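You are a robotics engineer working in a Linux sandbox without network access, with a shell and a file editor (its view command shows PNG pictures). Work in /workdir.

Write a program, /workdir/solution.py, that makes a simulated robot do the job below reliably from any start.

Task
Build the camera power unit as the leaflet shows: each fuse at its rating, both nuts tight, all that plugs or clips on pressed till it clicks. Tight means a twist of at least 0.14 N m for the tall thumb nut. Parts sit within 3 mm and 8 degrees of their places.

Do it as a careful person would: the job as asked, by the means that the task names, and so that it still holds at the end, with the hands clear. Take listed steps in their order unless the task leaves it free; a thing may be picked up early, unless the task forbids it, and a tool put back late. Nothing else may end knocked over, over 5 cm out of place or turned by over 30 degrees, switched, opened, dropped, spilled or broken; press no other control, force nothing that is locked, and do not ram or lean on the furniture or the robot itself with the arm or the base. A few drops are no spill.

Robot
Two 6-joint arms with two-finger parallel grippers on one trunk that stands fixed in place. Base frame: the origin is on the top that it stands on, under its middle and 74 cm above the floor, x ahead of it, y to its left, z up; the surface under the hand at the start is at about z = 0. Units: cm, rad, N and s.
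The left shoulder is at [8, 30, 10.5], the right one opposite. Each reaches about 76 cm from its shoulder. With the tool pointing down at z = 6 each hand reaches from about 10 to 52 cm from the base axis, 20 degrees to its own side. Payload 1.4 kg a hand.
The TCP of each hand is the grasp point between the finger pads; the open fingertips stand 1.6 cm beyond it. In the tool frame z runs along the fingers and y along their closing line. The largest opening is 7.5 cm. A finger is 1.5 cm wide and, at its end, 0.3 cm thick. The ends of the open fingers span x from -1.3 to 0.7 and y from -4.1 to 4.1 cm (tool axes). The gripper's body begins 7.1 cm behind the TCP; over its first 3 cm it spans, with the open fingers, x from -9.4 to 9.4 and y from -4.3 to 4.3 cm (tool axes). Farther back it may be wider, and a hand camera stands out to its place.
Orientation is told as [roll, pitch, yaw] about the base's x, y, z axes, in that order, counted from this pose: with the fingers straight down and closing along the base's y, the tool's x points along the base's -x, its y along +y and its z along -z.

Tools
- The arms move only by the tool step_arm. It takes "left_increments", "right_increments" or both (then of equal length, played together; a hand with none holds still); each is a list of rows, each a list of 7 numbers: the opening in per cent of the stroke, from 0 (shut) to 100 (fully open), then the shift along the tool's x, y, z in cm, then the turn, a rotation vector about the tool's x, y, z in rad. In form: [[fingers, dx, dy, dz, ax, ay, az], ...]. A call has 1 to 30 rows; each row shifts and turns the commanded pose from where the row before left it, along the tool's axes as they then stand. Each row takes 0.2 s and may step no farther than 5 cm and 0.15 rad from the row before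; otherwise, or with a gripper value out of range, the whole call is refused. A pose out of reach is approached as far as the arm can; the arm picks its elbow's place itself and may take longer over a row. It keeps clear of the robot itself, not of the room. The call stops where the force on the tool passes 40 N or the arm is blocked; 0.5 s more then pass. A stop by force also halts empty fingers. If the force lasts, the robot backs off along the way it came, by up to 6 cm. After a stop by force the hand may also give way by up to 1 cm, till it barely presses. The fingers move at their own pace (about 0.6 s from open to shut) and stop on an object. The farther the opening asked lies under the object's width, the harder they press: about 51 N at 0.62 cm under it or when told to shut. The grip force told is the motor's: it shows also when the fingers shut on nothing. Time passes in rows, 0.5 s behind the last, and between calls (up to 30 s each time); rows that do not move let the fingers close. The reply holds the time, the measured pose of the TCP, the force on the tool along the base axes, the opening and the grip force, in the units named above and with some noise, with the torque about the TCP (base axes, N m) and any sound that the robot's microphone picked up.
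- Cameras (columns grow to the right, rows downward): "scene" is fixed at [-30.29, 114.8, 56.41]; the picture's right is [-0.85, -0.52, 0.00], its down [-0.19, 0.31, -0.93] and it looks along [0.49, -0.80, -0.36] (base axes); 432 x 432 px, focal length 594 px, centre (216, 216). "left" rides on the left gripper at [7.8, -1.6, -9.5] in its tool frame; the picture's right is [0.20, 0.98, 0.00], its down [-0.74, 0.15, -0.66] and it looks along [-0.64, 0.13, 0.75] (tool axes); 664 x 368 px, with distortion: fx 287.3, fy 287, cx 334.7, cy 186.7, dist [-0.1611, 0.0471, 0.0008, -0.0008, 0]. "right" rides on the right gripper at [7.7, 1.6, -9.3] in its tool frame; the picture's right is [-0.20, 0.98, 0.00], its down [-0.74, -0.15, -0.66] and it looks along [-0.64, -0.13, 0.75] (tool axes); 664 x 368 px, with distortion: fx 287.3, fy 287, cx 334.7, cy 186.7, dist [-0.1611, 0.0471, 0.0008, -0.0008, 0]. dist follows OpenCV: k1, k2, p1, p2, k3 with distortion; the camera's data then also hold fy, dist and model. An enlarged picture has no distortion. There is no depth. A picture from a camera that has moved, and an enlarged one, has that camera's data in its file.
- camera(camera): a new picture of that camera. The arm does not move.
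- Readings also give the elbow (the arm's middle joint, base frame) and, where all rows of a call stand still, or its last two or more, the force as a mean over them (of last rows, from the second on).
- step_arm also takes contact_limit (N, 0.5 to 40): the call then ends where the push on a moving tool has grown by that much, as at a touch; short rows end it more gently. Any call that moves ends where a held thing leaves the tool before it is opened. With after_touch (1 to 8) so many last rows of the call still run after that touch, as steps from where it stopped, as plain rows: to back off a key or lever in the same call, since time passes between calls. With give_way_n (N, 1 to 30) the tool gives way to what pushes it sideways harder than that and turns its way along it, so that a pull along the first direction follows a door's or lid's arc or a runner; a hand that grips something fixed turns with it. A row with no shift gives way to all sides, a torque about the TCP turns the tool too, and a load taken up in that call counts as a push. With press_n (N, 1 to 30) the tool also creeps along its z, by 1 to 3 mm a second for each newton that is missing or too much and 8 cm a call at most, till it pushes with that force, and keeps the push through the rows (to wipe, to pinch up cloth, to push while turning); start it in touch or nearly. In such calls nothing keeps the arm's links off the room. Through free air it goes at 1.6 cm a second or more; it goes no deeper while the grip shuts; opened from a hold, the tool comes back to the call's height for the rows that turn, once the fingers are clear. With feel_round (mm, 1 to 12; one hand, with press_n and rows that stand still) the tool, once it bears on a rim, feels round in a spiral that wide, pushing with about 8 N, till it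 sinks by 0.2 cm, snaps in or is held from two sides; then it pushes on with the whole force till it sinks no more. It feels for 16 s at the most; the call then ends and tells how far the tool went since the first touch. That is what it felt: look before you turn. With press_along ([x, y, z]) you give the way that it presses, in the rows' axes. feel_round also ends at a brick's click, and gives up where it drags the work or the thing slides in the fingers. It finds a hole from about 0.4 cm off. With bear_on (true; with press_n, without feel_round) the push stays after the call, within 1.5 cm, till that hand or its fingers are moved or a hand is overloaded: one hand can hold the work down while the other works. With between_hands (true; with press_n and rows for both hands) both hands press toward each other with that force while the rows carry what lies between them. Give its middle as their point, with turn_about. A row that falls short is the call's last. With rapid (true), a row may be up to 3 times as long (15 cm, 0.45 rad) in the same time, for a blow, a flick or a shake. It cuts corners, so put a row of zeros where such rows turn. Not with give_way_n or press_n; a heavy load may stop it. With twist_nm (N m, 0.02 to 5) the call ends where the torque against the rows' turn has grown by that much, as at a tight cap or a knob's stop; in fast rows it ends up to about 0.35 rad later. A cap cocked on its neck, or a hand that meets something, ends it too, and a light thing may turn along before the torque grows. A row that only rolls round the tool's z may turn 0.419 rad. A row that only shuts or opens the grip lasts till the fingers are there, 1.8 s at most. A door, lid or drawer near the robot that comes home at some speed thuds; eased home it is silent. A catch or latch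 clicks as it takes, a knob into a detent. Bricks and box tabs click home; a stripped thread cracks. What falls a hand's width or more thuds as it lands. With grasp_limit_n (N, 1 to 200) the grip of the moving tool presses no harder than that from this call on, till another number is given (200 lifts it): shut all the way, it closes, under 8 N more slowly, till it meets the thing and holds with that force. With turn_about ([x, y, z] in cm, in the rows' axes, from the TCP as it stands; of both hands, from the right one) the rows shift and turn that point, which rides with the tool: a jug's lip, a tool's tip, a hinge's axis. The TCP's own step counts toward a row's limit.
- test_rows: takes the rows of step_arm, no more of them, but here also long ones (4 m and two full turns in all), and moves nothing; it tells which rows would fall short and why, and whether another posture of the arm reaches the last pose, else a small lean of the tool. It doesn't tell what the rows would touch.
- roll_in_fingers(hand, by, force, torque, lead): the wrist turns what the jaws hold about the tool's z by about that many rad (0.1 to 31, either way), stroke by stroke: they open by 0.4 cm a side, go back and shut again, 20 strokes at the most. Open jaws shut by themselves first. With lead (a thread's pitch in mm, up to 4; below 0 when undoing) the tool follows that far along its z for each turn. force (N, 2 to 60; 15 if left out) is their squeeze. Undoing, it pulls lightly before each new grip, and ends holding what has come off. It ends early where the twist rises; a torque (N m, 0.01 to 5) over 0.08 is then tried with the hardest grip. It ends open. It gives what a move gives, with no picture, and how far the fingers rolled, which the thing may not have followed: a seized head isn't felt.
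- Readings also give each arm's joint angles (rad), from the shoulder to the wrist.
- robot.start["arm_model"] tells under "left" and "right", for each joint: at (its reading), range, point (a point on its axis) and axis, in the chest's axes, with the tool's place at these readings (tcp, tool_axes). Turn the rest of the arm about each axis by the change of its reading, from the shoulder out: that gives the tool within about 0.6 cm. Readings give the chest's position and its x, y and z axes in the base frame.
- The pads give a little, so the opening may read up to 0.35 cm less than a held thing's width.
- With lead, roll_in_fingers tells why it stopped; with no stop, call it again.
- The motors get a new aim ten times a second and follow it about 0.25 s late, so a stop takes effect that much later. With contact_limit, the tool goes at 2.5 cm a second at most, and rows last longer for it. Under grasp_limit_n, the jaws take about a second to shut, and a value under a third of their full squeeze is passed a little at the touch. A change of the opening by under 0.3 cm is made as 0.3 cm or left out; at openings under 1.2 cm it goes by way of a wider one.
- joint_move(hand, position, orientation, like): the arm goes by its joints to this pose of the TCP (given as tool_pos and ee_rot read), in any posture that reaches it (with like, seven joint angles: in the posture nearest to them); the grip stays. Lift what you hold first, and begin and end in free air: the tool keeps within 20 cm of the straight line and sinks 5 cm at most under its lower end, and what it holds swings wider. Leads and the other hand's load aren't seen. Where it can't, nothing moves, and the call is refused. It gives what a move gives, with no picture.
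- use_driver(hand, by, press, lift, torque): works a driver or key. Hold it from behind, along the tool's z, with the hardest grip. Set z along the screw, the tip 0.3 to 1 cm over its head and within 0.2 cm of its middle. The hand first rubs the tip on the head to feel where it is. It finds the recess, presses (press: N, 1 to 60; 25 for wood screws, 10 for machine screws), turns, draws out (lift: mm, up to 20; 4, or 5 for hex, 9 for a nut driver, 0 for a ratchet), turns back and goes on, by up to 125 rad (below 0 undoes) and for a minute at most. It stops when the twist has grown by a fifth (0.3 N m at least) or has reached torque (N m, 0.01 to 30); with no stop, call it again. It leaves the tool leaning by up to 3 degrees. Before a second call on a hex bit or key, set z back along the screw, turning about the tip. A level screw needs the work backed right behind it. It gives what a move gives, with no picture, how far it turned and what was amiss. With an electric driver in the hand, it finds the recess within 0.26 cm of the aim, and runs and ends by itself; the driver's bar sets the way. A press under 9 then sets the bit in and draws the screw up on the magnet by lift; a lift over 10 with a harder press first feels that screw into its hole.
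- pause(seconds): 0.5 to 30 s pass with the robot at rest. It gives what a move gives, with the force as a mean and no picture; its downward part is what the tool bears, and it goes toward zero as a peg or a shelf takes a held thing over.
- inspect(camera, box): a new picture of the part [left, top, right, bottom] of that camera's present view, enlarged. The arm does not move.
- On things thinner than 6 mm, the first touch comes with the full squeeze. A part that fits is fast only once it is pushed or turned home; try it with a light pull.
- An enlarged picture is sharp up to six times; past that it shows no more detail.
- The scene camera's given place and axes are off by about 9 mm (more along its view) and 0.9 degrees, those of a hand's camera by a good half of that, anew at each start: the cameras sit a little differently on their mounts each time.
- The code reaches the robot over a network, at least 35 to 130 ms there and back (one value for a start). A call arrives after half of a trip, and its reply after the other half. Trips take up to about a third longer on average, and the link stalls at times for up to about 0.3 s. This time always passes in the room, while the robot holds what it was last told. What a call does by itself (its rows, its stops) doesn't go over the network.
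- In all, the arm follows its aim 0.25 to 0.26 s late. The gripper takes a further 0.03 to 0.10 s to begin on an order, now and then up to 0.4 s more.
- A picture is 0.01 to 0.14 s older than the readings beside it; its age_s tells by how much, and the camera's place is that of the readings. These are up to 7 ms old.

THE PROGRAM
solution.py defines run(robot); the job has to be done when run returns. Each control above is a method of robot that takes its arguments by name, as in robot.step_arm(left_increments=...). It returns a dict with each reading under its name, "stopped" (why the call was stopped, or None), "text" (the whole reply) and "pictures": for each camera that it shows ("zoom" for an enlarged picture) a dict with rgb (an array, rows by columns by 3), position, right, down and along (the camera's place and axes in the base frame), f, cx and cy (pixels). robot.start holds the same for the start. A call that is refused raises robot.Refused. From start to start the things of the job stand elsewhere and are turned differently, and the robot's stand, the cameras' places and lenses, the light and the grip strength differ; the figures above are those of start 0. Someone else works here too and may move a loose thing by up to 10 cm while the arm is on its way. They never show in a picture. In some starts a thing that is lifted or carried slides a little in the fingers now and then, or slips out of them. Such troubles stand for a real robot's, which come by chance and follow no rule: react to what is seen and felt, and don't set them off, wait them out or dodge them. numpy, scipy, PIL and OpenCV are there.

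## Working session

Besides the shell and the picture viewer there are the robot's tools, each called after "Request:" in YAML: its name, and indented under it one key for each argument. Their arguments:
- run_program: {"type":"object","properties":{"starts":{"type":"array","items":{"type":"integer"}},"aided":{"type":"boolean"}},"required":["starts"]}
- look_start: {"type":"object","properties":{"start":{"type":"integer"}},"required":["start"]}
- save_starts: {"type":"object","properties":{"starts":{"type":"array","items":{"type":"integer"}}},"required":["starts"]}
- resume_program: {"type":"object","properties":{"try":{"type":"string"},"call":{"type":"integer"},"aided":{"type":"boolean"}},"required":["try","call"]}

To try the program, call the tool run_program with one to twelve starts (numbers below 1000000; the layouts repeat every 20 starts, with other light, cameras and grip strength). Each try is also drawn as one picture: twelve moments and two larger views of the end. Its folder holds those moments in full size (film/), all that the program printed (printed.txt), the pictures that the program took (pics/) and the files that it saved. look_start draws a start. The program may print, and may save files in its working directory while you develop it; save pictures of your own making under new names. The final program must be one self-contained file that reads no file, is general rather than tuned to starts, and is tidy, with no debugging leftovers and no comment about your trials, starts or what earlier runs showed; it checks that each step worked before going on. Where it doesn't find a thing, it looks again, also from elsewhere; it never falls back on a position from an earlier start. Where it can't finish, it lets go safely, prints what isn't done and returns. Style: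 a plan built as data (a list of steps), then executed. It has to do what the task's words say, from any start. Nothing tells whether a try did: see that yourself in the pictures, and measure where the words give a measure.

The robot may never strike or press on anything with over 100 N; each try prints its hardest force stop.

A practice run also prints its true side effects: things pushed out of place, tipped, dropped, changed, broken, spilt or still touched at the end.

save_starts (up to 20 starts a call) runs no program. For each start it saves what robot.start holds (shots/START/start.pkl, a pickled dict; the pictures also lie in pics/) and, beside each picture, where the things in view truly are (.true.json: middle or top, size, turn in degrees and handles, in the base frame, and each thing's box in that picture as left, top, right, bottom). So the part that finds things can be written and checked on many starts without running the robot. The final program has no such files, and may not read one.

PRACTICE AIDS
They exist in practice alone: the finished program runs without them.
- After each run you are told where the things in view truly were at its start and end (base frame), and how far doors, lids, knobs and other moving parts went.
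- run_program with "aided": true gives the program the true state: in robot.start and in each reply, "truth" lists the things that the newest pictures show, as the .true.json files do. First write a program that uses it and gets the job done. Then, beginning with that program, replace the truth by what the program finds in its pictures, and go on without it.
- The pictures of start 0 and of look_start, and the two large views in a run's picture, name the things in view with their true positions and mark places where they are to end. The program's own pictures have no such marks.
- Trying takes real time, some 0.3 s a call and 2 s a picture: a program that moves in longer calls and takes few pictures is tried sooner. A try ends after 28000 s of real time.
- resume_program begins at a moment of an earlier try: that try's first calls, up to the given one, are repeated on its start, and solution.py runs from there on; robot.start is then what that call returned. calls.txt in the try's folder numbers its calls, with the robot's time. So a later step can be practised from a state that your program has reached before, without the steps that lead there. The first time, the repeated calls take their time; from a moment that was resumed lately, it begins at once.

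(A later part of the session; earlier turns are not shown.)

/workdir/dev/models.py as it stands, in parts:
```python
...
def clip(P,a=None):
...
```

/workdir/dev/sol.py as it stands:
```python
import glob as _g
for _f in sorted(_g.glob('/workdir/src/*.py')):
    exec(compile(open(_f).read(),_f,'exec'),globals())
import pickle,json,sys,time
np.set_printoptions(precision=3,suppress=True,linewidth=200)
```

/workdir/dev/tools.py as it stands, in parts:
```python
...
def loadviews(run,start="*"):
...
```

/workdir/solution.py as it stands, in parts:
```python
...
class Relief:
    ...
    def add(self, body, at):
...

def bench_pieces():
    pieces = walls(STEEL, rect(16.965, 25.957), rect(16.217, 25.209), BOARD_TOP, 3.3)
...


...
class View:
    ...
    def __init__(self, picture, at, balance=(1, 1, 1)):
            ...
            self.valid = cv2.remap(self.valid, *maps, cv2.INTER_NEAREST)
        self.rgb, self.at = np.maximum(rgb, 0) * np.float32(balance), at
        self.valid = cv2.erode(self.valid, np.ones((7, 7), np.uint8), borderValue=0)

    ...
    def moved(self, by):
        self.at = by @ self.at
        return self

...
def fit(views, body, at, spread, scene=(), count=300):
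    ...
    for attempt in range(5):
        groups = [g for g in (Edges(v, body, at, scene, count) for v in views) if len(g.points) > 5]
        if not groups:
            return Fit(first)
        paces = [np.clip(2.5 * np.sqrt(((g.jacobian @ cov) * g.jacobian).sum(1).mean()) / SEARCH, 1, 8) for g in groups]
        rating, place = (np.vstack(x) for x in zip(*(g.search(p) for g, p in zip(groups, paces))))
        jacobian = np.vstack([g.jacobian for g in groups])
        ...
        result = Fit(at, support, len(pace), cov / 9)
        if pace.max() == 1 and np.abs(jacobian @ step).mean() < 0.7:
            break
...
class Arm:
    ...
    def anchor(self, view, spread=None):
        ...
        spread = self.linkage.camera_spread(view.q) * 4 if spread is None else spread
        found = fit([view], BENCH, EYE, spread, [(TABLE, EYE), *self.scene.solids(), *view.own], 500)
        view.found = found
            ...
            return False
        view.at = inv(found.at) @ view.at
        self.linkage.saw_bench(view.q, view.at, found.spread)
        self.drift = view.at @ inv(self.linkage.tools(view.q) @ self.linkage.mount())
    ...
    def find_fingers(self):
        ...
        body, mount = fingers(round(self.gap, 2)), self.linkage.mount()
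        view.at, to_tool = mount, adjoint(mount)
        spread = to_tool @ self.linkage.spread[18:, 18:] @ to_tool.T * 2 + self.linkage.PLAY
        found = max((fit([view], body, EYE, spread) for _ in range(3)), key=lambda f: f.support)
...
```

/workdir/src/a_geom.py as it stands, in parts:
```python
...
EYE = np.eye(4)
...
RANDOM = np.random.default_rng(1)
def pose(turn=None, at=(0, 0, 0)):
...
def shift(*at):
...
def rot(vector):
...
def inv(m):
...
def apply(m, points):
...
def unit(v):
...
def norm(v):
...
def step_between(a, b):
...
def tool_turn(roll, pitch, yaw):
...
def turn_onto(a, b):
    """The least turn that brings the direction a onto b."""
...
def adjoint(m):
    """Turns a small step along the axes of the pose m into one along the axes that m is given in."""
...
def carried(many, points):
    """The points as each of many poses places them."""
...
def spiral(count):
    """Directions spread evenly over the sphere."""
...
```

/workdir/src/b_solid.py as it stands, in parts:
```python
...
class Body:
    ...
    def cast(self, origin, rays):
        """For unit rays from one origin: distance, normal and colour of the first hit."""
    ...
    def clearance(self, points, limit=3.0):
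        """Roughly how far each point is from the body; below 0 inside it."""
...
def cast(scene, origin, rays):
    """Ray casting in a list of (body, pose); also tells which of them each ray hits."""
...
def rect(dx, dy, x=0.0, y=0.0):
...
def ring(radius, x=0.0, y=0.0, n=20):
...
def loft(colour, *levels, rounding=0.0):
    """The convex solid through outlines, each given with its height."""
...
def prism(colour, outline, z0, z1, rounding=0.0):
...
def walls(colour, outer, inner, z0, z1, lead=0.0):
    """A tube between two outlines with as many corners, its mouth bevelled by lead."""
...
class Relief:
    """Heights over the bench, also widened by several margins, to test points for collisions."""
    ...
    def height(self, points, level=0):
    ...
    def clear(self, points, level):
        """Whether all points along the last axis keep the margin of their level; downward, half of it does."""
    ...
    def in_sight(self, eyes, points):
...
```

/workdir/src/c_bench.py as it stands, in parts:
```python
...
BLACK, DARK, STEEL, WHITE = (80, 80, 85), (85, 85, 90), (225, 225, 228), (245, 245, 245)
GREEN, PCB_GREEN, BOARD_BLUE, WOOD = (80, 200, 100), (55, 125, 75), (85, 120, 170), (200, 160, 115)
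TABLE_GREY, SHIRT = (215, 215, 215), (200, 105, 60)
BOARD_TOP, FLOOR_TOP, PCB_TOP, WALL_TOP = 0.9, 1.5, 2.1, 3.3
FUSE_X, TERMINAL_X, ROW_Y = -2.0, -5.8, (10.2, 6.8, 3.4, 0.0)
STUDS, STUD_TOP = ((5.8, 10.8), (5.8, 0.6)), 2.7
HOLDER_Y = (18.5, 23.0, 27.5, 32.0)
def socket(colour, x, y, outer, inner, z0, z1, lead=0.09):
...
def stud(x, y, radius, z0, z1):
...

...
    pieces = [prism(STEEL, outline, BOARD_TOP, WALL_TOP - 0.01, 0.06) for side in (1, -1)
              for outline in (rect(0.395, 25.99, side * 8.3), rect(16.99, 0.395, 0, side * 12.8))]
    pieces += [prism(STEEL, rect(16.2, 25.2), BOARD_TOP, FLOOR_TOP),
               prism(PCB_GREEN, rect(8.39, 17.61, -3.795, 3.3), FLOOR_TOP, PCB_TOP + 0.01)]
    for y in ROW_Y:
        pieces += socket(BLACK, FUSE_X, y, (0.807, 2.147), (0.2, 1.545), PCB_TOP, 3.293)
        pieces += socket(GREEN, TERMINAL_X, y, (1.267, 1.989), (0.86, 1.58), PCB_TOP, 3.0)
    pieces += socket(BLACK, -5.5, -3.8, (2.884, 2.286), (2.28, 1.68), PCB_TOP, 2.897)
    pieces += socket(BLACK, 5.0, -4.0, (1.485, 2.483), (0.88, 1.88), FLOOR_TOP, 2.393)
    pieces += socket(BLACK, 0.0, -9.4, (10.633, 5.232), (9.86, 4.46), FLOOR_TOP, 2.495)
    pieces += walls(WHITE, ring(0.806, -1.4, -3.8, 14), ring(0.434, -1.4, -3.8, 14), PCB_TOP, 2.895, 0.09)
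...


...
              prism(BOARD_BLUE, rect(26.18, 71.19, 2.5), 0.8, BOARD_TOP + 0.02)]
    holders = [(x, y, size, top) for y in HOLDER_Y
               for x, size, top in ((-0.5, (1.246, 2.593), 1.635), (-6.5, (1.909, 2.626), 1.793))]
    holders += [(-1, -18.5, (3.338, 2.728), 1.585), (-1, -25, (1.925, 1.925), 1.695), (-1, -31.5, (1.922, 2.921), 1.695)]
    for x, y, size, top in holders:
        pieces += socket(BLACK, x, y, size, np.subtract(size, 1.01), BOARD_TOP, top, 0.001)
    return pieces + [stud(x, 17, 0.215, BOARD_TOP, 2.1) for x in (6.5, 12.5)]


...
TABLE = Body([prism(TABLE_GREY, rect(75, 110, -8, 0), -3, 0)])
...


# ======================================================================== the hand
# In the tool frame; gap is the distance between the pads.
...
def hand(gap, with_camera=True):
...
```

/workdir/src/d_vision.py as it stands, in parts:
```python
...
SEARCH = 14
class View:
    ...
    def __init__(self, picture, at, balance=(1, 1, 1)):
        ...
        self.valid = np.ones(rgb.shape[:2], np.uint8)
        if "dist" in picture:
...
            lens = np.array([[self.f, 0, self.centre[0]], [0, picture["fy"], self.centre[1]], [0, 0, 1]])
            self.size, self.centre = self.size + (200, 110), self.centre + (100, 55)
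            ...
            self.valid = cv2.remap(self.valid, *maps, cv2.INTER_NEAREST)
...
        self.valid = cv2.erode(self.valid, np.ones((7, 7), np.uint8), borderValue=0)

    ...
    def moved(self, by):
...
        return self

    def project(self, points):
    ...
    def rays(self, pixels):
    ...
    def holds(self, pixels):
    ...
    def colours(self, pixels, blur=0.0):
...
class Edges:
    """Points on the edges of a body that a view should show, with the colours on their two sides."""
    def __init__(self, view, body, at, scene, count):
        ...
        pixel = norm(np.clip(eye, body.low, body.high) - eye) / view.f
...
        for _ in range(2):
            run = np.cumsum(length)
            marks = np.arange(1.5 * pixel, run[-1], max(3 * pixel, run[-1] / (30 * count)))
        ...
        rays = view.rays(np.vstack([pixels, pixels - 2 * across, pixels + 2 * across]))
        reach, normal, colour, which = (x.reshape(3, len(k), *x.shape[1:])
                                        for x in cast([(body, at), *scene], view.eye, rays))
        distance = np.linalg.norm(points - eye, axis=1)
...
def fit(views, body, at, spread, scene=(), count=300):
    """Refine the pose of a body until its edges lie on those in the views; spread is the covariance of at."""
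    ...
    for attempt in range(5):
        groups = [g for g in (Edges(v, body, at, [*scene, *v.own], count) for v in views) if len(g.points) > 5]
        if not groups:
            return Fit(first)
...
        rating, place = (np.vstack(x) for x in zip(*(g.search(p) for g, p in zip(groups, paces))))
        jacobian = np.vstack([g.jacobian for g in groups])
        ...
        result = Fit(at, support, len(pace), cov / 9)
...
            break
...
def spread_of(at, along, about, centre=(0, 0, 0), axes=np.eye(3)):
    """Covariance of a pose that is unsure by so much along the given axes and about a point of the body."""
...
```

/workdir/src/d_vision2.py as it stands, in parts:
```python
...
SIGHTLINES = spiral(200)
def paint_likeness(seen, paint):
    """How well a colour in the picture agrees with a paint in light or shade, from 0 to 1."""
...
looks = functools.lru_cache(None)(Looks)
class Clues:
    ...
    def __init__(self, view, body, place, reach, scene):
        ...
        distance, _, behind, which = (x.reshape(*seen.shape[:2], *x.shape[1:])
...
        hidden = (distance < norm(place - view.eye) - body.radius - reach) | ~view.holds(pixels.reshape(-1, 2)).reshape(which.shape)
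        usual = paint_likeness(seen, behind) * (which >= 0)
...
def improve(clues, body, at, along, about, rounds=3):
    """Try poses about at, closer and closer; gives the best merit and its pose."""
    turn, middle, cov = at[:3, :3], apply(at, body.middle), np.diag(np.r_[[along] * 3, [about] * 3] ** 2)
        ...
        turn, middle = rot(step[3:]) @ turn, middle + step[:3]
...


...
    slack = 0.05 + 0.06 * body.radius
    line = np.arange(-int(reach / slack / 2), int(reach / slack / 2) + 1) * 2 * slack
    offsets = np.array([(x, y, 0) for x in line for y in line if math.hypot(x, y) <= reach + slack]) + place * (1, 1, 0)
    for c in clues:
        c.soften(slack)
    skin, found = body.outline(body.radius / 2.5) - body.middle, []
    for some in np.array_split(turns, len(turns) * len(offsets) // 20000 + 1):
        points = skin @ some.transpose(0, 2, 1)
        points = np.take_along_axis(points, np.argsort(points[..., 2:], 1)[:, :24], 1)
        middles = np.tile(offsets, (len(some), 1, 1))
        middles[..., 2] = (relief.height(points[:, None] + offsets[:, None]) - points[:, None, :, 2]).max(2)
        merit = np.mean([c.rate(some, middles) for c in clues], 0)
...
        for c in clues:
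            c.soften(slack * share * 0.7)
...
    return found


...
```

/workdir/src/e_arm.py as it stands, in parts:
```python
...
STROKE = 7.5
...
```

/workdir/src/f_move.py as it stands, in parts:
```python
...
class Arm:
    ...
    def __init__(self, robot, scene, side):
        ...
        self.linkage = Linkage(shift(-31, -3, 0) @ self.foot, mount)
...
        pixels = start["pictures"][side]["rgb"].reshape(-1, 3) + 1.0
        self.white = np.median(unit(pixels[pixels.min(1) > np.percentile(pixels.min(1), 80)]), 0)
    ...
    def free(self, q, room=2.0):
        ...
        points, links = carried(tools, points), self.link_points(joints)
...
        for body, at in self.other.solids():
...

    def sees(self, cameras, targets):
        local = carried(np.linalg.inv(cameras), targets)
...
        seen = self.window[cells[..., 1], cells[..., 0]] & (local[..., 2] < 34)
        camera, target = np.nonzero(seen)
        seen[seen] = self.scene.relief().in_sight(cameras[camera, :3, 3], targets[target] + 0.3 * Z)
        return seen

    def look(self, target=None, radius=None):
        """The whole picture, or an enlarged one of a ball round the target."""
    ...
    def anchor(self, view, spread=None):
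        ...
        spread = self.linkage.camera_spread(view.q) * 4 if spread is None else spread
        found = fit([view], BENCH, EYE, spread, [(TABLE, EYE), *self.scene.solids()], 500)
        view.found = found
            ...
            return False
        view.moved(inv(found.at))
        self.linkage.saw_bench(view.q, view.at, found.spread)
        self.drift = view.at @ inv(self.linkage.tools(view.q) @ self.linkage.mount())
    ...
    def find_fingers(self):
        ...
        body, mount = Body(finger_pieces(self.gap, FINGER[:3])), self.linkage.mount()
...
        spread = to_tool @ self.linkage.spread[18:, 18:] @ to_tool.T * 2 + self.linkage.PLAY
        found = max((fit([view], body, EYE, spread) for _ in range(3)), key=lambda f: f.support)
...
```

View /workdir/v/m.png

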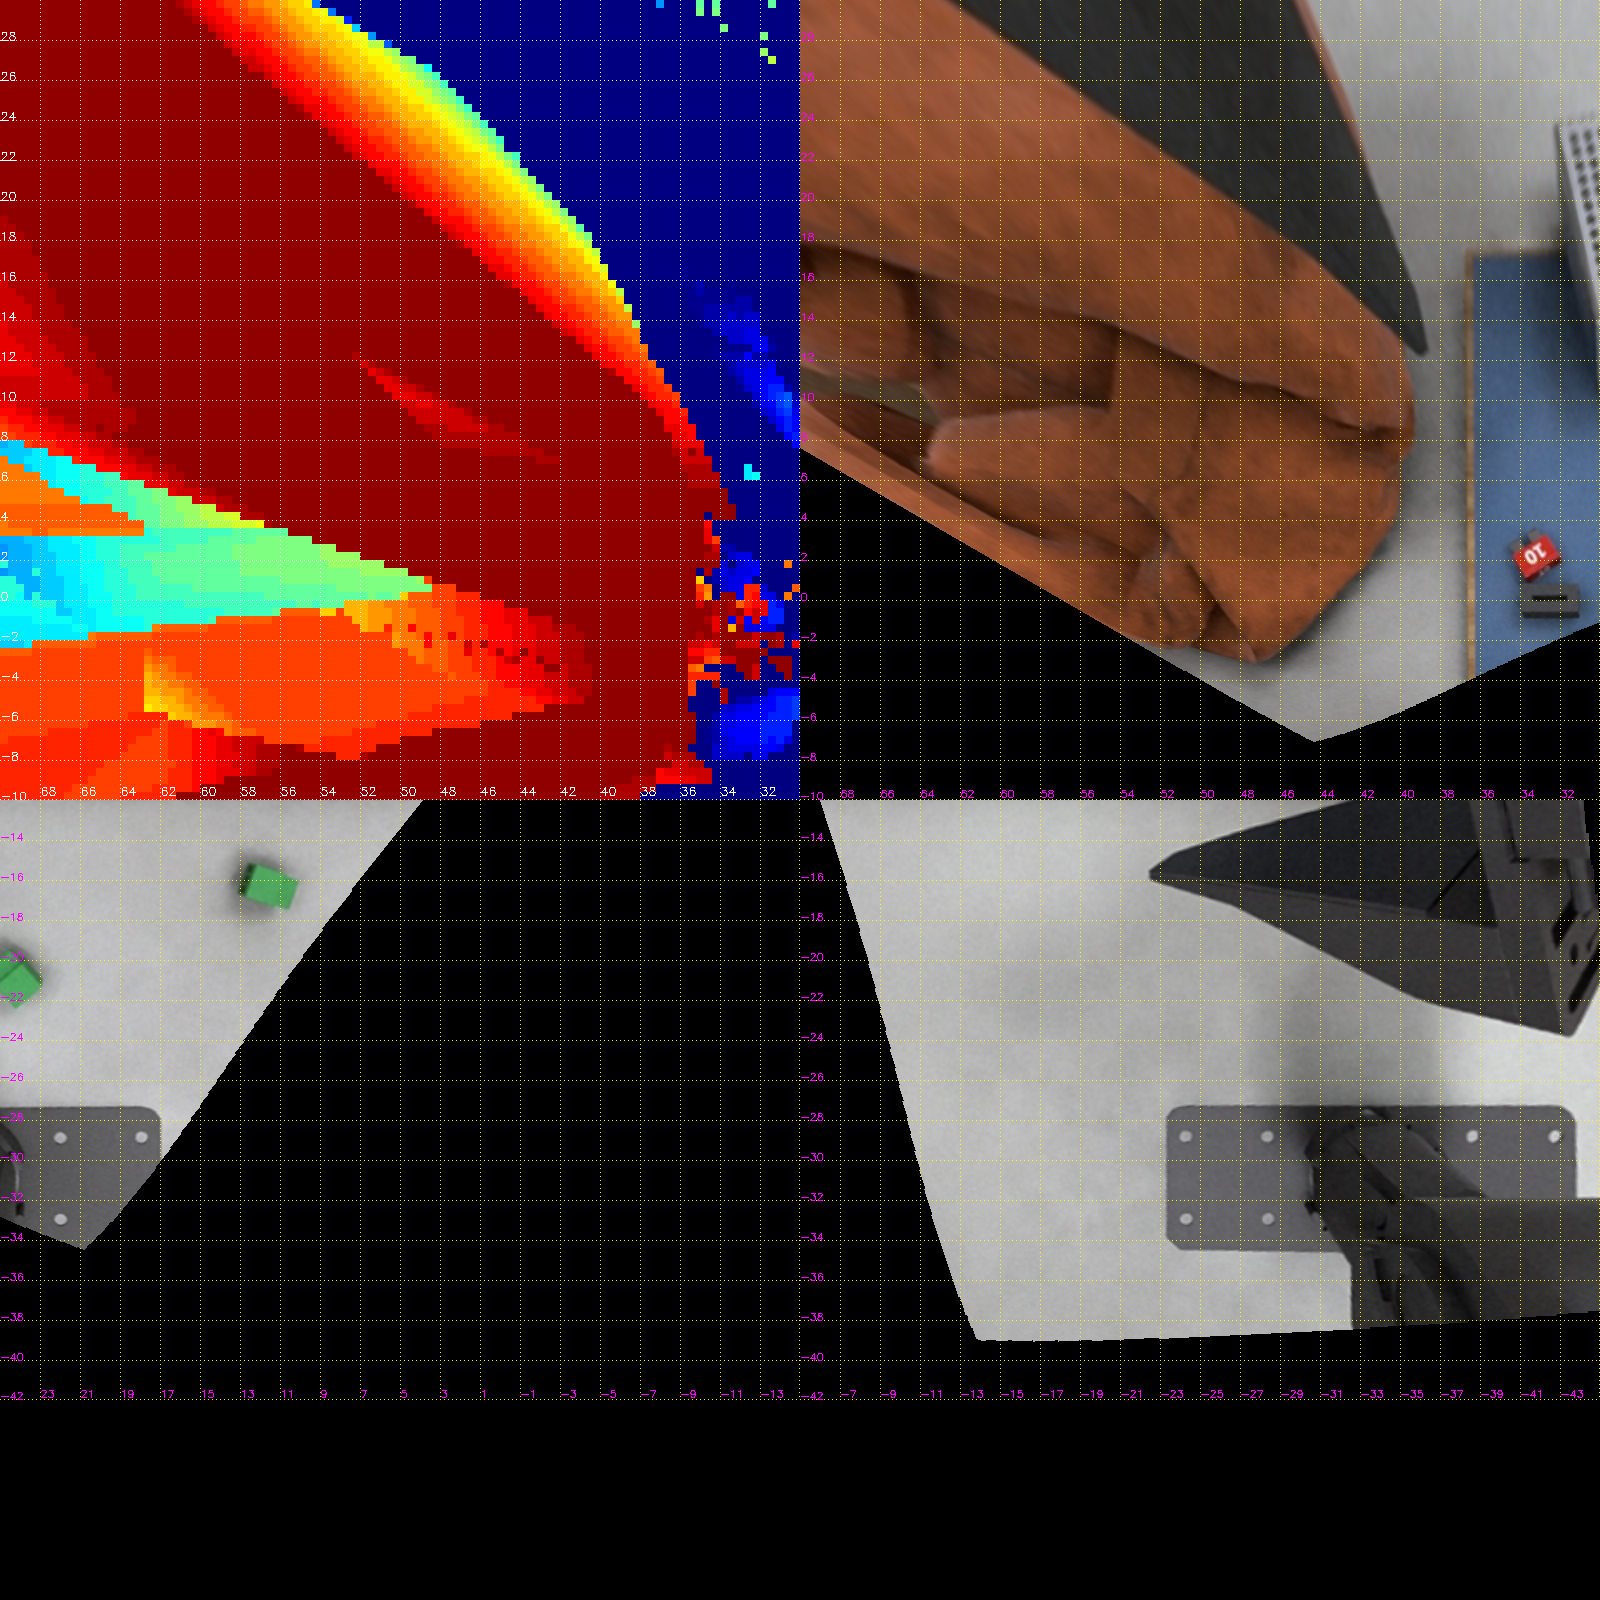

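```bash
cd /workdir; python3 - <<'E'
s=open('src/c_bench.py').read()
i=s.index('def bench_pieces');j=s.index('# ======================================================================== the hand')
s=s[:i]+'''def chassis_pieces():
    pieces = [prism(STEEL, outline, BOARD_TOP, WALL_TOP - 0.01, 0.06) for side in (1, -1)
              for outline in (rect(0.395, 25.99, side * 8.3), rect(16.99, 0.395, 0, side * 12.8))]
    pieces += [prism(STEEL, rect(16.2, 25.2), BOARD_TOP, FLOOR_TOP),
               prism(PCB_GREEN, rect(8.39, 17.61, -3.795, 3.3), FLOOR_TOP, PCB_TOP + 0.01)]
    for y in ROW_Y:
        pieces += socket(BLACK, FUSE_X, y, (0.807, 2.147), (0.2, 1.545), PCB_TOP, 3.293)
        pieces += socket(GREEN, TERMINAL_X, y, (1.267, 1.989), (0.86, 1.58), PCB_TOP, 3.0)
    pieces += socket(BLACK, -5.5, -3.8, (2.884, 2.286), (2.28, 1.68), PCB_TOP, 2.897)
    pieces += socket(BLACK, 5.0, -4.0, (1.485, 2.483), (0.88, 1.88), FLOOR_TOP, 2.393)
    pieces += socket(BLACK, 0.0, -9.4, (10.633, 5.232), (9.86, 4.46), FLOOR_TOP, 2.495)
    pieces += walls(WHITE, ring(0.806, -1.4, -3.8, 14), ring(0.434, -1.4, -3.8, 14), PCB_TOP, 2.895, 0.09)
    return pieces + [stud(x, y, 0.247, FLOOR_TOP, STUD_TOP) for x, y in STUDS]


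def board_pieces():
    """The job board under the chassis, with the holders for the parts."""
    pieces = [prism(WOOD, rect(26.97, 71.98, 2.5), 0, BOARD_TOP, 0.1),
              prism(BOARD_BLUE, rect(26.18, 71.19, 2.5), 0.8, BOARD_TOP + 0.02)]
    holders = [(x, y, size, top) for y in HOLDER_Y
               for x, size, top in ((-0.5, (1.246, 2.593), 1.635), (-6.5, (1.909, 2.626), 1.793))]
    holders += [(-1, -18.5, (3.338, 2.728), 1.585), (-1, -25, (1.925, 1.925), 1.695), (-1, -31.5, (1.922, 2.921), 1.695)]
    for x, y, size, top in holders:
        pieces += socket(BLACK, x, y, size, np.subtract(size, 1.01), BOARD_TOP, top, 0.001)
    return pieces + [stud(x, 17, 0.215, BOARD_TOP, 2.1) for x in (6.5, 12.5)]


CHASSIS, BENCH = Body(chassis_pieces()), Body(chassis_pieces() + board_pieces())
TABLE = Body([prism(TABLE_GREY, rect(75, 110, -8, 0), -3, 0)])
TRUNK = Body([prism(DARK, ring(7, n=12), 0, 60)] + [piece for y in (30, -30) for piece in (
    prism(DARK, rect(7.8, 20.8, 5.8, y), 0, 1), prism(DARK, ring(5.2, 6, y, 8), 0, 14))])
SHIRT_FOOT = np.array([(-3.5, 47), (-2.5, 44), (3, 40), (9, 39), (19, 39.5), (22, 58), (8, 63), (-1, 57)])
SCENERY = Body([loft(WHITE, (rect(17, 43, 26.5, 0), 0), (rect(6, 43, 30, 0), 27)), prism(WHITE, rect(8, 130, 34), 0, 30),
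                loft(SHIRT, (SHIRT_FOOT, 0), (SHIRT_FOOT, 6), (0.75 * SHIRT_FOOT + (2.6, 12.6), 14.3))])


'''+s[j:]
open('src/c_bench.py','w').write(s)

s=open('src/d_vision.py').read()
s=s.replace('''        if "dist" in picture:
''','''        if "dist" in picture:
            self.valid[:5] = 0
''')
s=s.replace('''        paces = [np.clip(2.5 * np.sqrt(((g.jacobian @ cov) * g.jacobian).sum(1).mean()) / SEARCH, 1, 8) for g in groups]
''','''        paces = [np.clip(2.5 * np.sqrt(((g.jacobian @ cov) * g.jacobian).sum(1).mean()) / SEARCH, g.finest, 8) for g in groups]
''')
s=s.replace('''        if pace.max() == 1 and np.abs(jacobian @ step).mean() < 0.7:''','''        if paces == [g.finest for g in groups] and np.abs(jacobian @ step / pace).mean() < 0.7:''')
s=s.replace('''        for _ in range(2):
            run = np.cumsum''','''        self.finest = float(np.clip(0.016 / pixel, 1, 3))
        for _ in range(2):
            run = np.cumsum''')
s=s.replace("(Edges(v, body, at, scene, count) for v in views)","(Edges(v, body, at, [*scene, *v.own], count) for v in views)")
s=s.replace("        self.rgb, self.at = np.maximum(rgb, 0) * np.float32(balance), at\n","        self.rgb, self.at, self.own = np.maximum(rgb, 0) * np.float32(balance), at, []\n")
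open('src/d_vision.py','w').write(s)

s=open('src/d_vision2.py').read()
i=s.index('def guesses')
s=s[:i]+'''def guesses(clues, body, turns, place, reach, relief, seeds=(), alike=EYE[None]):
    """The likeliest different poses of a body that lies within reach of a place, each with its merit."""
    slack = 0.05 + 0.06 * body.radius
    line = np.arange(-int(reach / slack / 2), int(reach / slack / 2) + 1) * 2 * slack
    offsets = np.array([(x, y, 0) for x in line for y in line if math.hypot(x, y) <= reach + slack]) + place * (1, 1, 0)
    for c in clues:
        c.soften(slack)
    skin, found = body.outline(body.radius / 2.5) - body.middle, []
    for some in np.array_split(turns, len(turns) * len(offsets) // 20000 + 1):
        points = skin @ some.transpose(0, 2, 1)
        points = np.take_along_axis(points, np.argsort(points[..., 2:], 1)[:, :24], 1)
        middles = np.tile(offsets, (len(some), 1, 1))
        middles[..., 2] = (relief.height(points[:, None] + offsets[:, None]) - points[:, None, :, 2]).max(2)
        merit = np.mean([c.rate(some, middles) for c in clues], 0)
        found += [(m.max(), pose(turn, at[m.argmax()])) for m, turn, at in zip(merit, some, middles)]
    found = [(merit, at @ shift(-body.middle)) for merit, at in distinct(found, alike, 20)] + [(0, at) for at in seeds]
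    for keep, share in ((8, 1.0), (8, 0.4)):
        for c in clues:
            c.soften(slack * share * 0.7)
        found = distinct([improve(clues, body, at, 1.3 * slack * share, 0.12 * share) for _, at in found], alike, keep)
    return found


def distinct(found, alike, count):
    """The best of these (merit, pose) whose poses are clearly turned against each other."""
    chosen, turns = [], np.zeros((0, 9))
    for merit, at in sorted(found, key=lambda f: -f[0]):
        if len(chosen) < count and (turns @ at[:3, :3].ravel() < 2.75).all():
            chosen.append((merit, at))
            turns = np.vstack([turns, (at @ alike)[:, :3, :3].reshape(-1, 9)])
    return chosen
'''
s=s.replace("return pose(turn, middle) @ shift(-body.middle), merit.max()","return merit.max(), pose(turn, middle) @ shift(-body.middle)")
s=s.replace("gives the best one and its merit","gives the best merit and its pose")
s=s.replace("for x in cast(scene, view.eye, rays.reshape(-1, 3)))","\n                                      for x in cast([*scene, *view.own], view.eye, rays.reshape(-1, 3)))").replace("*x.shape[1:]) \n","*x.shape[1:])\n")
open('src/d_vision2.py','w').write(s)

s=open('src/f_move.py').read()
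s=s.replace("[(TABLE, EYE), *self.scene.solids(), *view.own], 500)","[(TABLE, EYE), *self.scene.solids()], 500)")
s=s.replace("        view.at, to_tool = mount, adjoint(mount)\n","        view.at, view.own, to_tool = mount, [], adjoint(mount)\n")
s=s.replace("clear = relief.clear(points, levels) & relief.clear(links, -1)","clear = relief.clear(points, levels) & relief.clear(links, -1) & (points[..., 2].min(1) > self.scene.unknown)")
i=s.index('    def sees');j=s.index('    def look')
s=s[:i]+'''    def sees(self, cameras, targets):
        local = carried(np.linalg.inv(cameras), targets)
        cells = np.clip(local[..., :2] / np.maximum(local[..., 2:], 1e-3) * 40 + (60, 30), 0, (119, 59)).astype(int)
        seen = self.window[cells[..., 1], cells[..., 0]] & (unit(local)[..., 2] * np.linalg.norm(local, axis=-1) < 36)
        camera, target = np.nonzero(seen)
        seen[seen] = self.scene.relief().in_sight(cameras[camera, :3, 3], targets[target] + 0.3 * Z)
        return seen

'''+s[j:]
s=s.replace("(unit(local)[..., 2] * np.linalg.norm(local, axis=-1) < 36)","(local[..., 2] < 34)")
s=s.replace('''        pixels = start["pictures"][side]["rgb"]''','''        slopes = np.stack(np.meshgrid(np.arange(-60, 60), np.arange(-30, 30), [40]), -1).reshape(-1, 3) / 40
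        past_hand = np.isinf(hand(STROKE, False).cast(mount[:3, 3], unit(slopes) @ mount[:3, :3].T)[0])
        past_hand &= (np.abs(slopes[:, 0]) < 1.28) & (np.abs(slopes[:, 1]) < 0.68)
        self.window = cv2.erode(np.uint8(past_hand).reshape(60, 120), np.ones((7, 7))) > 0
        pixels = start["pictures"][side]["rgb"]''')
open('src/f_move.py','w').write(s)
E
cat > src/g_scene.py <<'E'
# ======================================================================== what is known of the scene

GROUND = [(BENCH, EYE), (TABLE, EYE)]
YAWS = np.array([rot(Z * yaw) for yaw in np.arange(36) * math.pi / 18])
SURE = 0.85


class Part:
    """One of the things of the job; at is None while it is lost or in a hand."""

    def __init__(self, name, kind):
        self.name, self.kind, self.body, self.at, self.seated = name, kind, kind.body, None, False

    @property
    def middle(self):
        return apply(self.at, self.body.middle)


class Scene:
    def __init__(self, parts):
        self.parts, self.scenery, self.reliefs = parts, [(SCENERY, EYE)], {}
        self.fixed = Relief([(BENCH, EYE), (SCENERY, EYE)])
        self.unknown = 7.0

    def solids(self, without=None):
        return [(part.body, part.at) for part in self.parts if part.at is not None and part is not without]

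    def relief(self, without=None):
        solids = self.solids(without)
        key = b"".join(at.tobytes() for _, at in solids)
        if key not in self.reliefs:
            self.reliefs = dict(list(self.reliefs.items())[-2:] + [(key, Relief(solids, self.fixed))])
        return self.reliefs[key]

    def hovering(self, part, at, relief):
        """How far a part at this pose is over what could bear it."""
        points = apply(at, part.kind.points)
        return float((points[:, 2] - relief.height(points)).min())

    def recognise(self, part, views, place, reach, seeds=()):
        """The poses that a part near this place may have, each with its merit, the best first."""
        kind, body, relief = part.kind, part.body, self.relief(part)
        clues = [Clues(view, body, place, reach, GROUND + self.solids(part)) for view in views]
        held = [at for at in kind.holders if norm((apply(at, body.middle) - place)[:2]) < reach + 0.5]
        turns = np.vstack([(YAWS[:, None] @ kind.rests).reshape(-1, 3, 3), TILTS[::1 + 4 * (len(kind.alike) > 2)]])
        found = []
        for merit, at in guesses(clues, body, turns, place, reach, relief, [*held, *seeds], kind.alike):
            if not any(self.same(kind, at, other, 0.4, 0.25) for other in held):
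                ups = (kind.alike[:, None, :3, :3] @ kind.rests[:, 2, :, None]).reshape(-1, 3)
                merit -= 0.08 * ((ups @ at[2, :3]).max() < 0.985) + 0.15 * np.clip(abs(self.hovering(part, at, relief)) - 0.3, 0, 1)
            found.append((merit, at))
        return sorted(found, key=lambda f: -f[0])

    @staticmethod
    def same(kind, a, b, along, about):
        """Whether two poses of a part differ by no more than that, as far as its shape tells."""
        turns = np.einsum("kij,ij->k", (a @ kind.alike)[:, :3, :3], b[:3, :3])
        slack = about + (math.pi / 24 if len(kind.alike) > 2 else 0)
        return turns.max() > 1 + 2 * math.cos(slack) and norm(apply(a, kind.body.middle) - apply(b, kind.body.middle)) < along

    def oddities(self, view):
        """At half a view's size: its colours, where the ground shows, where that looks odd, and its odd edges."""
        pixels = np.stack(np.meshgrid(*(np.arange(0, n - 1, 2) + 0.5 for n in view.size)), -1)
        shape, seen = pixels.shape[:2], view.colours(pixels, 0.6)
        reach, normal, colour, which = cast(GROUND + self.solids() + self.scenery + view.own, view.eye, view.rays(pixels.reshape(-1, 2)))
        look = np.float32(np.c_[colour / 60, normal, np.log(np.minimum(reach, 99)) * 5]).reshape(*shape, -1)
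        expected = (cv2.morphologyEx(look, cv2.MORPH_GRADIENT, np.ones((3, 3))).max(2) > 0.4)
        ground = ((which >= 0) & (which < 2) & view.holds(pixels.reshape(-1, 2))).reshape(shape)
        usual = cv2.dilate(paint_likeness(seen, colour.reshape(*shape, 3)), np.ones((3, 3)))
        change = np.linalg.norm(cv2.morphologyEx(seen, cv2.MORPH_GRADIENT, np.ones((3, 3))), axis=2) / (30 + np.linalg.norm(seen, axis=2))
        sharp = np.clip(change / 0.15 - 0.6, 0, 1) * (cv2.dilate(np.uint8(expected), np.ones((3, 3))) == 0)
        return seen, cv2.erode(np.uint8(ground), np.ones((3, 3))), 1 - usual, sharp

    def candidates(self, part, views, oddities, count):
        """Places where the views show something of a part's colours that is not known yet."""
        cell, body, look = 0.3, part.body, looks(part.body)
        grid = np.stack(np.meshgrid(np.arange(-34, 28, cell), np.arange(-54, 54, cell), [0.0]), -1)[:, :, 0]
        ground = cv2.erode(self.fixed.height(grid), np.ones((5, 5)))
        grid[..., 2] = np.minimum(ground, WALL_TOP) + 0.6 * np.min(body.high - body.low)
        paints = [paint for i, paint in enumerate(look.paints) if (look.paint[SIGHTLINES[:, 2] > 0] == i).mean() > 0.1]
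        total, weight = np.zeros(grid.shape[:2]), np.full(grid.shape[:2], 0.5)
        for view, (seen, shown, odd, sharp) in zip(views, oddities):
            like = np.max([paint_likeness(seen, paint) for paint in paints], 0)
            evidence = like * odd + 0.5 * sharp * cv2.dilate(like, np.ones((3, 3)))
            pixels = np.float32(view.project(grid) / 2 - 0.25)
            shown = cv2.remap(shown, pixels, None, cv2.INTER_NEAREST) * (np.linalg.norm(grid - view.eye, axis=2) < 48)
            total += shown * cv2.remap(np.float32(evidence), pixels, None, cv2.INTER_LINEAR)
            weight += shown
        score = cv2.GaussianBlur(total / weight * (ground < 4), (0, 0), 0.4 * body.radius / cell)
        for other in self.parts:
            if other.at is not None:
                near = np.linalg.norm(grid - other.middle, axis=2) < other.body.radius + 1
                score[near] *= other.body.clearance(apply(inv(other.at), grid[near])) > 0.15
        peaks = (score == cv2.dilate(score, np.ones((5, 5)))) & (score > max(0.3 * score.max(), 0.02))
        return grid[peaks][np.argsort(-score[peaks])[:count]]

    def best_views(self, views, place, radius, count=3):
        """Those of the views that show a place best."""
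        ball, rated = place + 0.7 * radius * spiral(16) * (1, 1, 0.3), []
        for view in views:
            reach = cast(self.scenery + view.own + [(BENCH, EYE)], view.eye, unit(ball - view.eye))[0]
            shown = view.holds(view.project(ball)) & (reach > norm(place - view.eye) - radius - 0.5)
            if shown.mean() > 0.55:
                rated.append((shown.mean() ** 2 * view.f / norm(place - view.eye), view))
        return [view for _, view in sorted(rated, key=lambda r: -r[0])[:count]]

    def find(self, views):
        """Look for all lost parts in these views."""
        oddities = None
        for part in self.parts:
            if part.at is not None or part.in_hand:
                continue
            oddities = oddities or [self.oddities(view) for view in views]
            best, reach = (SURE, None, None), 0.6 + 0.35 * part.body.radius
            for place in self.candidates(part, views, oddities, 4):
                some = self.best_views(views, place, part.body.radius)
                if some:
                    merit, at = self.recognise(part, some, place, reach)[0]
                    note(part.name, place, len(some), round(merit, 2))
                    best = max(best, (merit, at, some), key=lambda f: f[0])
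            if best[1] is not None:
                spread = spread_of(best[1], 0.1, 0.05, part.body.middle)
                part.at, oddities = fit(best[2], part.body, best[1], spread, GROUND + self.solids()).at, None


def note(*things):
    print(*things)


def find_bench(arm):
    """Find the chassis, from postures that are safe wherever it stands."""
    inward = -np.sign(arm.foot[1, 3])
    turns = np.array([rot((x, y, z)) for x in (-0.1, 0, 0.1) for y in (-0.1, 0, 0.1) for z in (-0.15, 0, 0.15)])
    for x, y, yaw in ((23, 16, 0.7), (20, 15, 0.4), (26, 17, 1.0), (19, 18, 0.8)):
        goal = backward(inv(arm.foot) @ pose(tool_turn(0, -0.1, inward * yaw), (x, -inward * y, 17)))
        if not arm.command(forward(np.linspace(backward(arm.aim), goal, 12)[1:])[0]):
            continue
        view = arm.look()
        arm.expose(view)
        clues = [Clues(view, CHASSIS, CHASSIS.middle, 11, [])]
        merit, guess = guesses(clues, CHASSIS, turns, CHASSIS.middle, 11, Relief([]))[0]
        view.moved(inv(guess))
        arm.expose(view)
        spread = spread_of(EYE, (0.45, 0.45, 0.9), 0.035, CHASSIS.middle, turn_onto(Z, unit(view.eye)))
        found = max((fit([view], BENCH, EYE, spread, [(TABLE, EYE)], 500) for _ in range(4)), key=lambda f: f.support)
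        note("bench", arm.side, merit, guess[:3, 3], found.support, step_between(EYE, found.at))
        if found.support > 0.25:
            arm.linkage.foot = shift(-guess[0, 3], -guess[1, 3], 0) @ arm.linkage.foot
            arm.linkage.saw_bench(view.q, view.moved(inv(found.at)).at, found.spread)
            return view
    raise Trouble("the chassis was not found")
E
python3 - <<'E'
s=open('/workdir/src/g_scene.py').read()
s=s.replace("self.name, self.kind, self.body, self.at, self.seated = name, kind, kind.body, None, False","self.name, self.kind, self.body = name, kind, kind.body\n        self.at, self.seated, self.in_hand = None, False, False")
s+='''

def all_parts():
    """The things of the job, those first that are the hardest to mistake."""
    kinds = [("fuse guard", GUARD), ("battery", BATTERY), ("relay", RELAY), *[("terminal block", TERMINAL)] * 4,
             *[("thumb nut", NUT)] * 2, ("supply module", MODULE), ("tamper contact", TAMPER), ("buzzer", BUZZER),
             *[(f"{amps} A fuse", FUSES[amps]) for amps in (3, 5, 10)], ("battery clip", CLIP), ("2 A fuse", FUSES[2])]
    return [Part(name, kind) for name, kind in kinds]
'''
open('/workdir/src/g_scene.py','w').write(s)
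s=open('/workdir/src/d_vision.py').read()
s=s.replace("""        self.at = by @ self.at
        return self""","""        self.at, self.own = by @ self.at, [(body, by @ at) for body, at in self.own]
        return self""")
open('/workdir/src/d_vision.py','w').write(s)
s=open('/workdir/src/f_move.py').read()
s=s.replace("        view.at = inv(found.at) @ view.at\n","        view.moved(inv(found.at))\n")
open('/workdir/src/f_move.py','w').write(s)
E
cd dev; cat > t_find.py <<'E'
from tools import *
V,D=loadviews(12)
L={}
for s,d in D['link'].items():
    L[s]=Linkage.__new__(Linkage);L[s].__dict__.update(d)
for v in V:
    o='left' if v.side=='right' else 'right'
    v.own=[(hand(round(v.gap,1),False),v.at@inv(L[v.side].mount())),(hand(7.5),L[o].tools(v.other[0]))]
W=[v for v in V if v.tag=='wide'];W=W[:4]+W[16:20]+[v for v in V if v.tag=='cal'][::3]
t=time.time();sc=Scene(all_parts());sc.scenery.append((TRUNK,shift(-36.5,-3,0)));sc.fixed.add(*sc.scenery[-1])
sc.find(W);print(time.time()-t)
for p in sc.parts: print(p.name,None if p.at is None else (p.middle,p.at[2,:3]))
print({(v.tag,tuple(v.c.round(1).tolist())) for v in V if hasattr(v,'c')})
for v in V[:2]:
    for k in range(3):
        import copy;w=copy.copy(v);e=pose(rot(RANDOM.normal(0,.05,3)),RANDOM.uniform(-5,5,3)*(1,1,.2));w.moved(e)
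        turns = np.array([rot((x, y, z)) for x in (-0.1, 0, 0.1) for y in (-0.1, 0, 0.1) for z in (-0.15, 0, 0.15)])
        t=time.time();g=guesses([Clues(w,CHASSIS,CHASSIS.middle,11,[])],CHASSIS,turns,CHASSIS.middle,11,Relief([]));print(g[0][0],step_between(e,g[0][1]),time.time()-t)
E
python3 t_find.py
```

```text
fuse guard [ -8.5   -33.3     1.802] 3 1.08
fuse guard [18.2   27.3    0.882] 3 0.23
fuse guard [ 5.    19.2    1.802] 3 0.12
battery [ 10.1   -21.9     3.479] 2 0.93
battery [10.1   28.5    3.479] 3 0.18
battery [ 10.7   -34.2     3.479] 2 0.22
battery [-7.6    2.1    4.668] 3 0.36
relay [ -4.9   -20.1     2.206] 3 1.16
relay [ 11.9   -33.6     2.206] 3 0.33
relay [ -4.6   -39.3     1.286] 2 0.37
relay [  5.6   -32.1     2.206] 3 0.17
terminal block [-3.7   30.     1.664] 3 1.4
terminal block [13.4   12.     1.664] 3 1.0
terminal block [-20.5    24.3     0.744] 3 1.16
terminal block [-16.     12.      0.744] 3 1.32
terminal block [13.4   12.     1.664] 3 1.0
terminal block [-20.5    24.3     0.744] 3 1.15
terminal block [-16.     12.      0.744] 3 1.33
terminal block [13.4   12.     1.664] 3 1.0
terminal block [-20.5    24.3     0.744] 3 1.16
terminal block [13.4   12.     1.664] 3 0.99
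thumb nut [ 4.7   18.9    2.214] 3 1.42
thumb nut [17.9   27.6    1.294] 3 0.29
thumb nut [17.    23.4    1.294] 3 0.28
thumb nut [14.    16.8    2.214] 3 1.02
thumb nut [14.9   20.1    2.214] 3 0.34
supply module [11.9 27.9  2.6] 3 1.01
supply module [-7.9    2.7    3.789] 3 0.34
supply module [ 11.3 -34.8   2.6] 2 0.3
supply module [-3.7 18.6  2.6] 3 0.09
tamper contact [-3.7   18.3    1.636] 3 0.13
tamper contact [ 1.4   33.     1.636] 3 0.39
tamper contact [  6.2   -33.3     1.636] 3 0.86
tamper contact [ 13.4   -34.5     1.636] 3 0.29
buzzer [ -4.6   -39.3     1.217] 2 1.31
buzzer [ 11.9   -33.6     2.137] 3 0.51
buzzer [-4.    18.9    2.137] 3 0.19
3 A fuse [-3.4   18.6    1.253] 3 0.62
3 A fuse [-3.4   22.2    1.253] 3 1.21
3 A fuse [-9.7    4.2    1.253] 3 0.31
3 A fuse [ 14.    -34.5     1.253] 3 0.3
5 A fuse [-3.4   18.6    1.253] 3 0.56
5 A fuse [ 1.7   33.     1.253] 3 0.85
5 A fuse [-9.7    4.2    1.253] 3 0.3
5 A fuse [ 14.    -34.5     1.253] 3 0.35
10 A fuse [-3.4   18.6    1.253] 3 0.55
10 A fuse [-9.7    4.2    1.253] 3 0.28
10 A fuse [ 14.    -34.5     1.253] 3 0.34
10 A fuse [-9.7   -1.5    1.253] 3 0.29
battery clip [-3.7  18.    2.36] 3 0.2
battery clip [-9.1   3.6   2.36] 3 0.68
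battery clip [ 12.8  -34.5    2.36] 3 0.8
battery clip [-4.3    1.8    3.549] 3 0.43
2 A fuse [-3.4   18.6    1.253] 3 1.33
2 A fuse [ 13.4   -34.2     1.253] 3 0.94
2 A fuse [-9.7    4.2    1.253] 3 0.86
2 A fuse [-9.7   -1.5    1.253] 3 0.73
76.05047702789307
fuse guard (array([ -8.607, -35.462,   2.814]), array([-1.   , -0.021, -0.003]))
battery (array([ 12.324, -22.185,   3.242]), array([-0.01 ,  0.024,  1.   ]))
relay (array([ -5.113, -19.184,   2.274]), array([-0.071, -0.996,  0.048]))
terminal block (array([-3.705, 29.982,  1.584]), array([0.991, 0.109, 0.08 ]))
terminal block (array([-16.151,  11.868,   0.74 ]), array([ 0.997, -0.072,  0.002]))
terminal block (array([-20.473,  24.289,   0.572]), array([1.   , 0.027, 0.002]))
terminal block (array([13.681, 12.048,  1.576]), array([ 0.998, -0.026, -0.061]))
thumb nut (array([ 5.133, 19.374,  1.752]), array([0.977, 0.118, 0.177]))
thumb nut (array([12.77 , 16.959,  2.886]), array([0.03 , 0.031, 0.999]))
supply module (array([13.857, 28.274,  2.216]), array([-0.021, -0.   ,  1.   ]))
tamper contact (array([  6.587, -33.269,   1.385]), array([ 0.973, -0.092,  0.214]))
buzzer (array([ -4.459, -39.486,   1.34 ]), array([0.768, 0.64 , 0.021]))
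3 A fuse (array([-3.519, 22.199,  1.242]), array([-0.953,  0.137,  0.271]))
5 A fuse (array([ 1.762, 33.184,  1.029]), array([-0.999,  0.047, -0.022]))
10 A fuse None
battery clip None
2 A fuse (array([-3.698, 18.466,  1.459]), array([-0.997,  0.063, -0.032]))
{('fuse guard', (-8.8, -35.4, 1.6)), ('red blade fuse', (1.8, 32.8, 1.2)), ('purple blade fuse', (-3.4, 22.2, 1.2)), ('terminal block', (-16.1, 11.9, 0.6)), ('plug-in relay', (-4.9, -19.2, 2.0)), ('battery clip', (12.8, -36.2, 2.1)), ('round buzzer', (-4.3, -38.4, 1.0)), ('tamper contact', (6.3, -32.9, 1.5)), ('grey blade fuse', (-3.5, 18.6, 1.2)), ('terminal block', (-3.6, 29.8, 1.5)), ('terminal block', (13.6, 12.0, 1.5)), ('standby block battery', (11.5, -21.8, 3.5)), ('orange blade fuse', (-0.5, 27.5, 1.9)), ('terminal block', (-20.3, 24.2, 0.6)), ('supply module', (13.6, 28.2, 2.3)), ('tall thumb nut', (12.5, 17.0, 2.9)), ('tall thumb nut', (5.0, 19.4, 1.8))}
1.562625681467819 [ 1.423 -0.33  -2.535 -0.136 -0.2   -0.049] 1.3770992755889893
1.4668473686654449 [ 2.133 -0.803 -2.781 -0.173 -0.25  -0.073] 0.06252622604370117
1.3417478514419123 [ 1.196 -0.544 -1.165 -0.087 -0.022 -0.057] 0.06107020378112793
1.579260478688345 [ 0.695  0.385 -0.581  0.036 -0.044  0.027] 0.05986952781677246
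1.5727719942649836 [ 0.625  0.289 -0.458  0.028 -0.042  0.018] 0.06255745887756348
1.5682077642523173 [ 0.638  0.175 -0.654  0.015 -0.025  0.018] 0.06092333793640137
```

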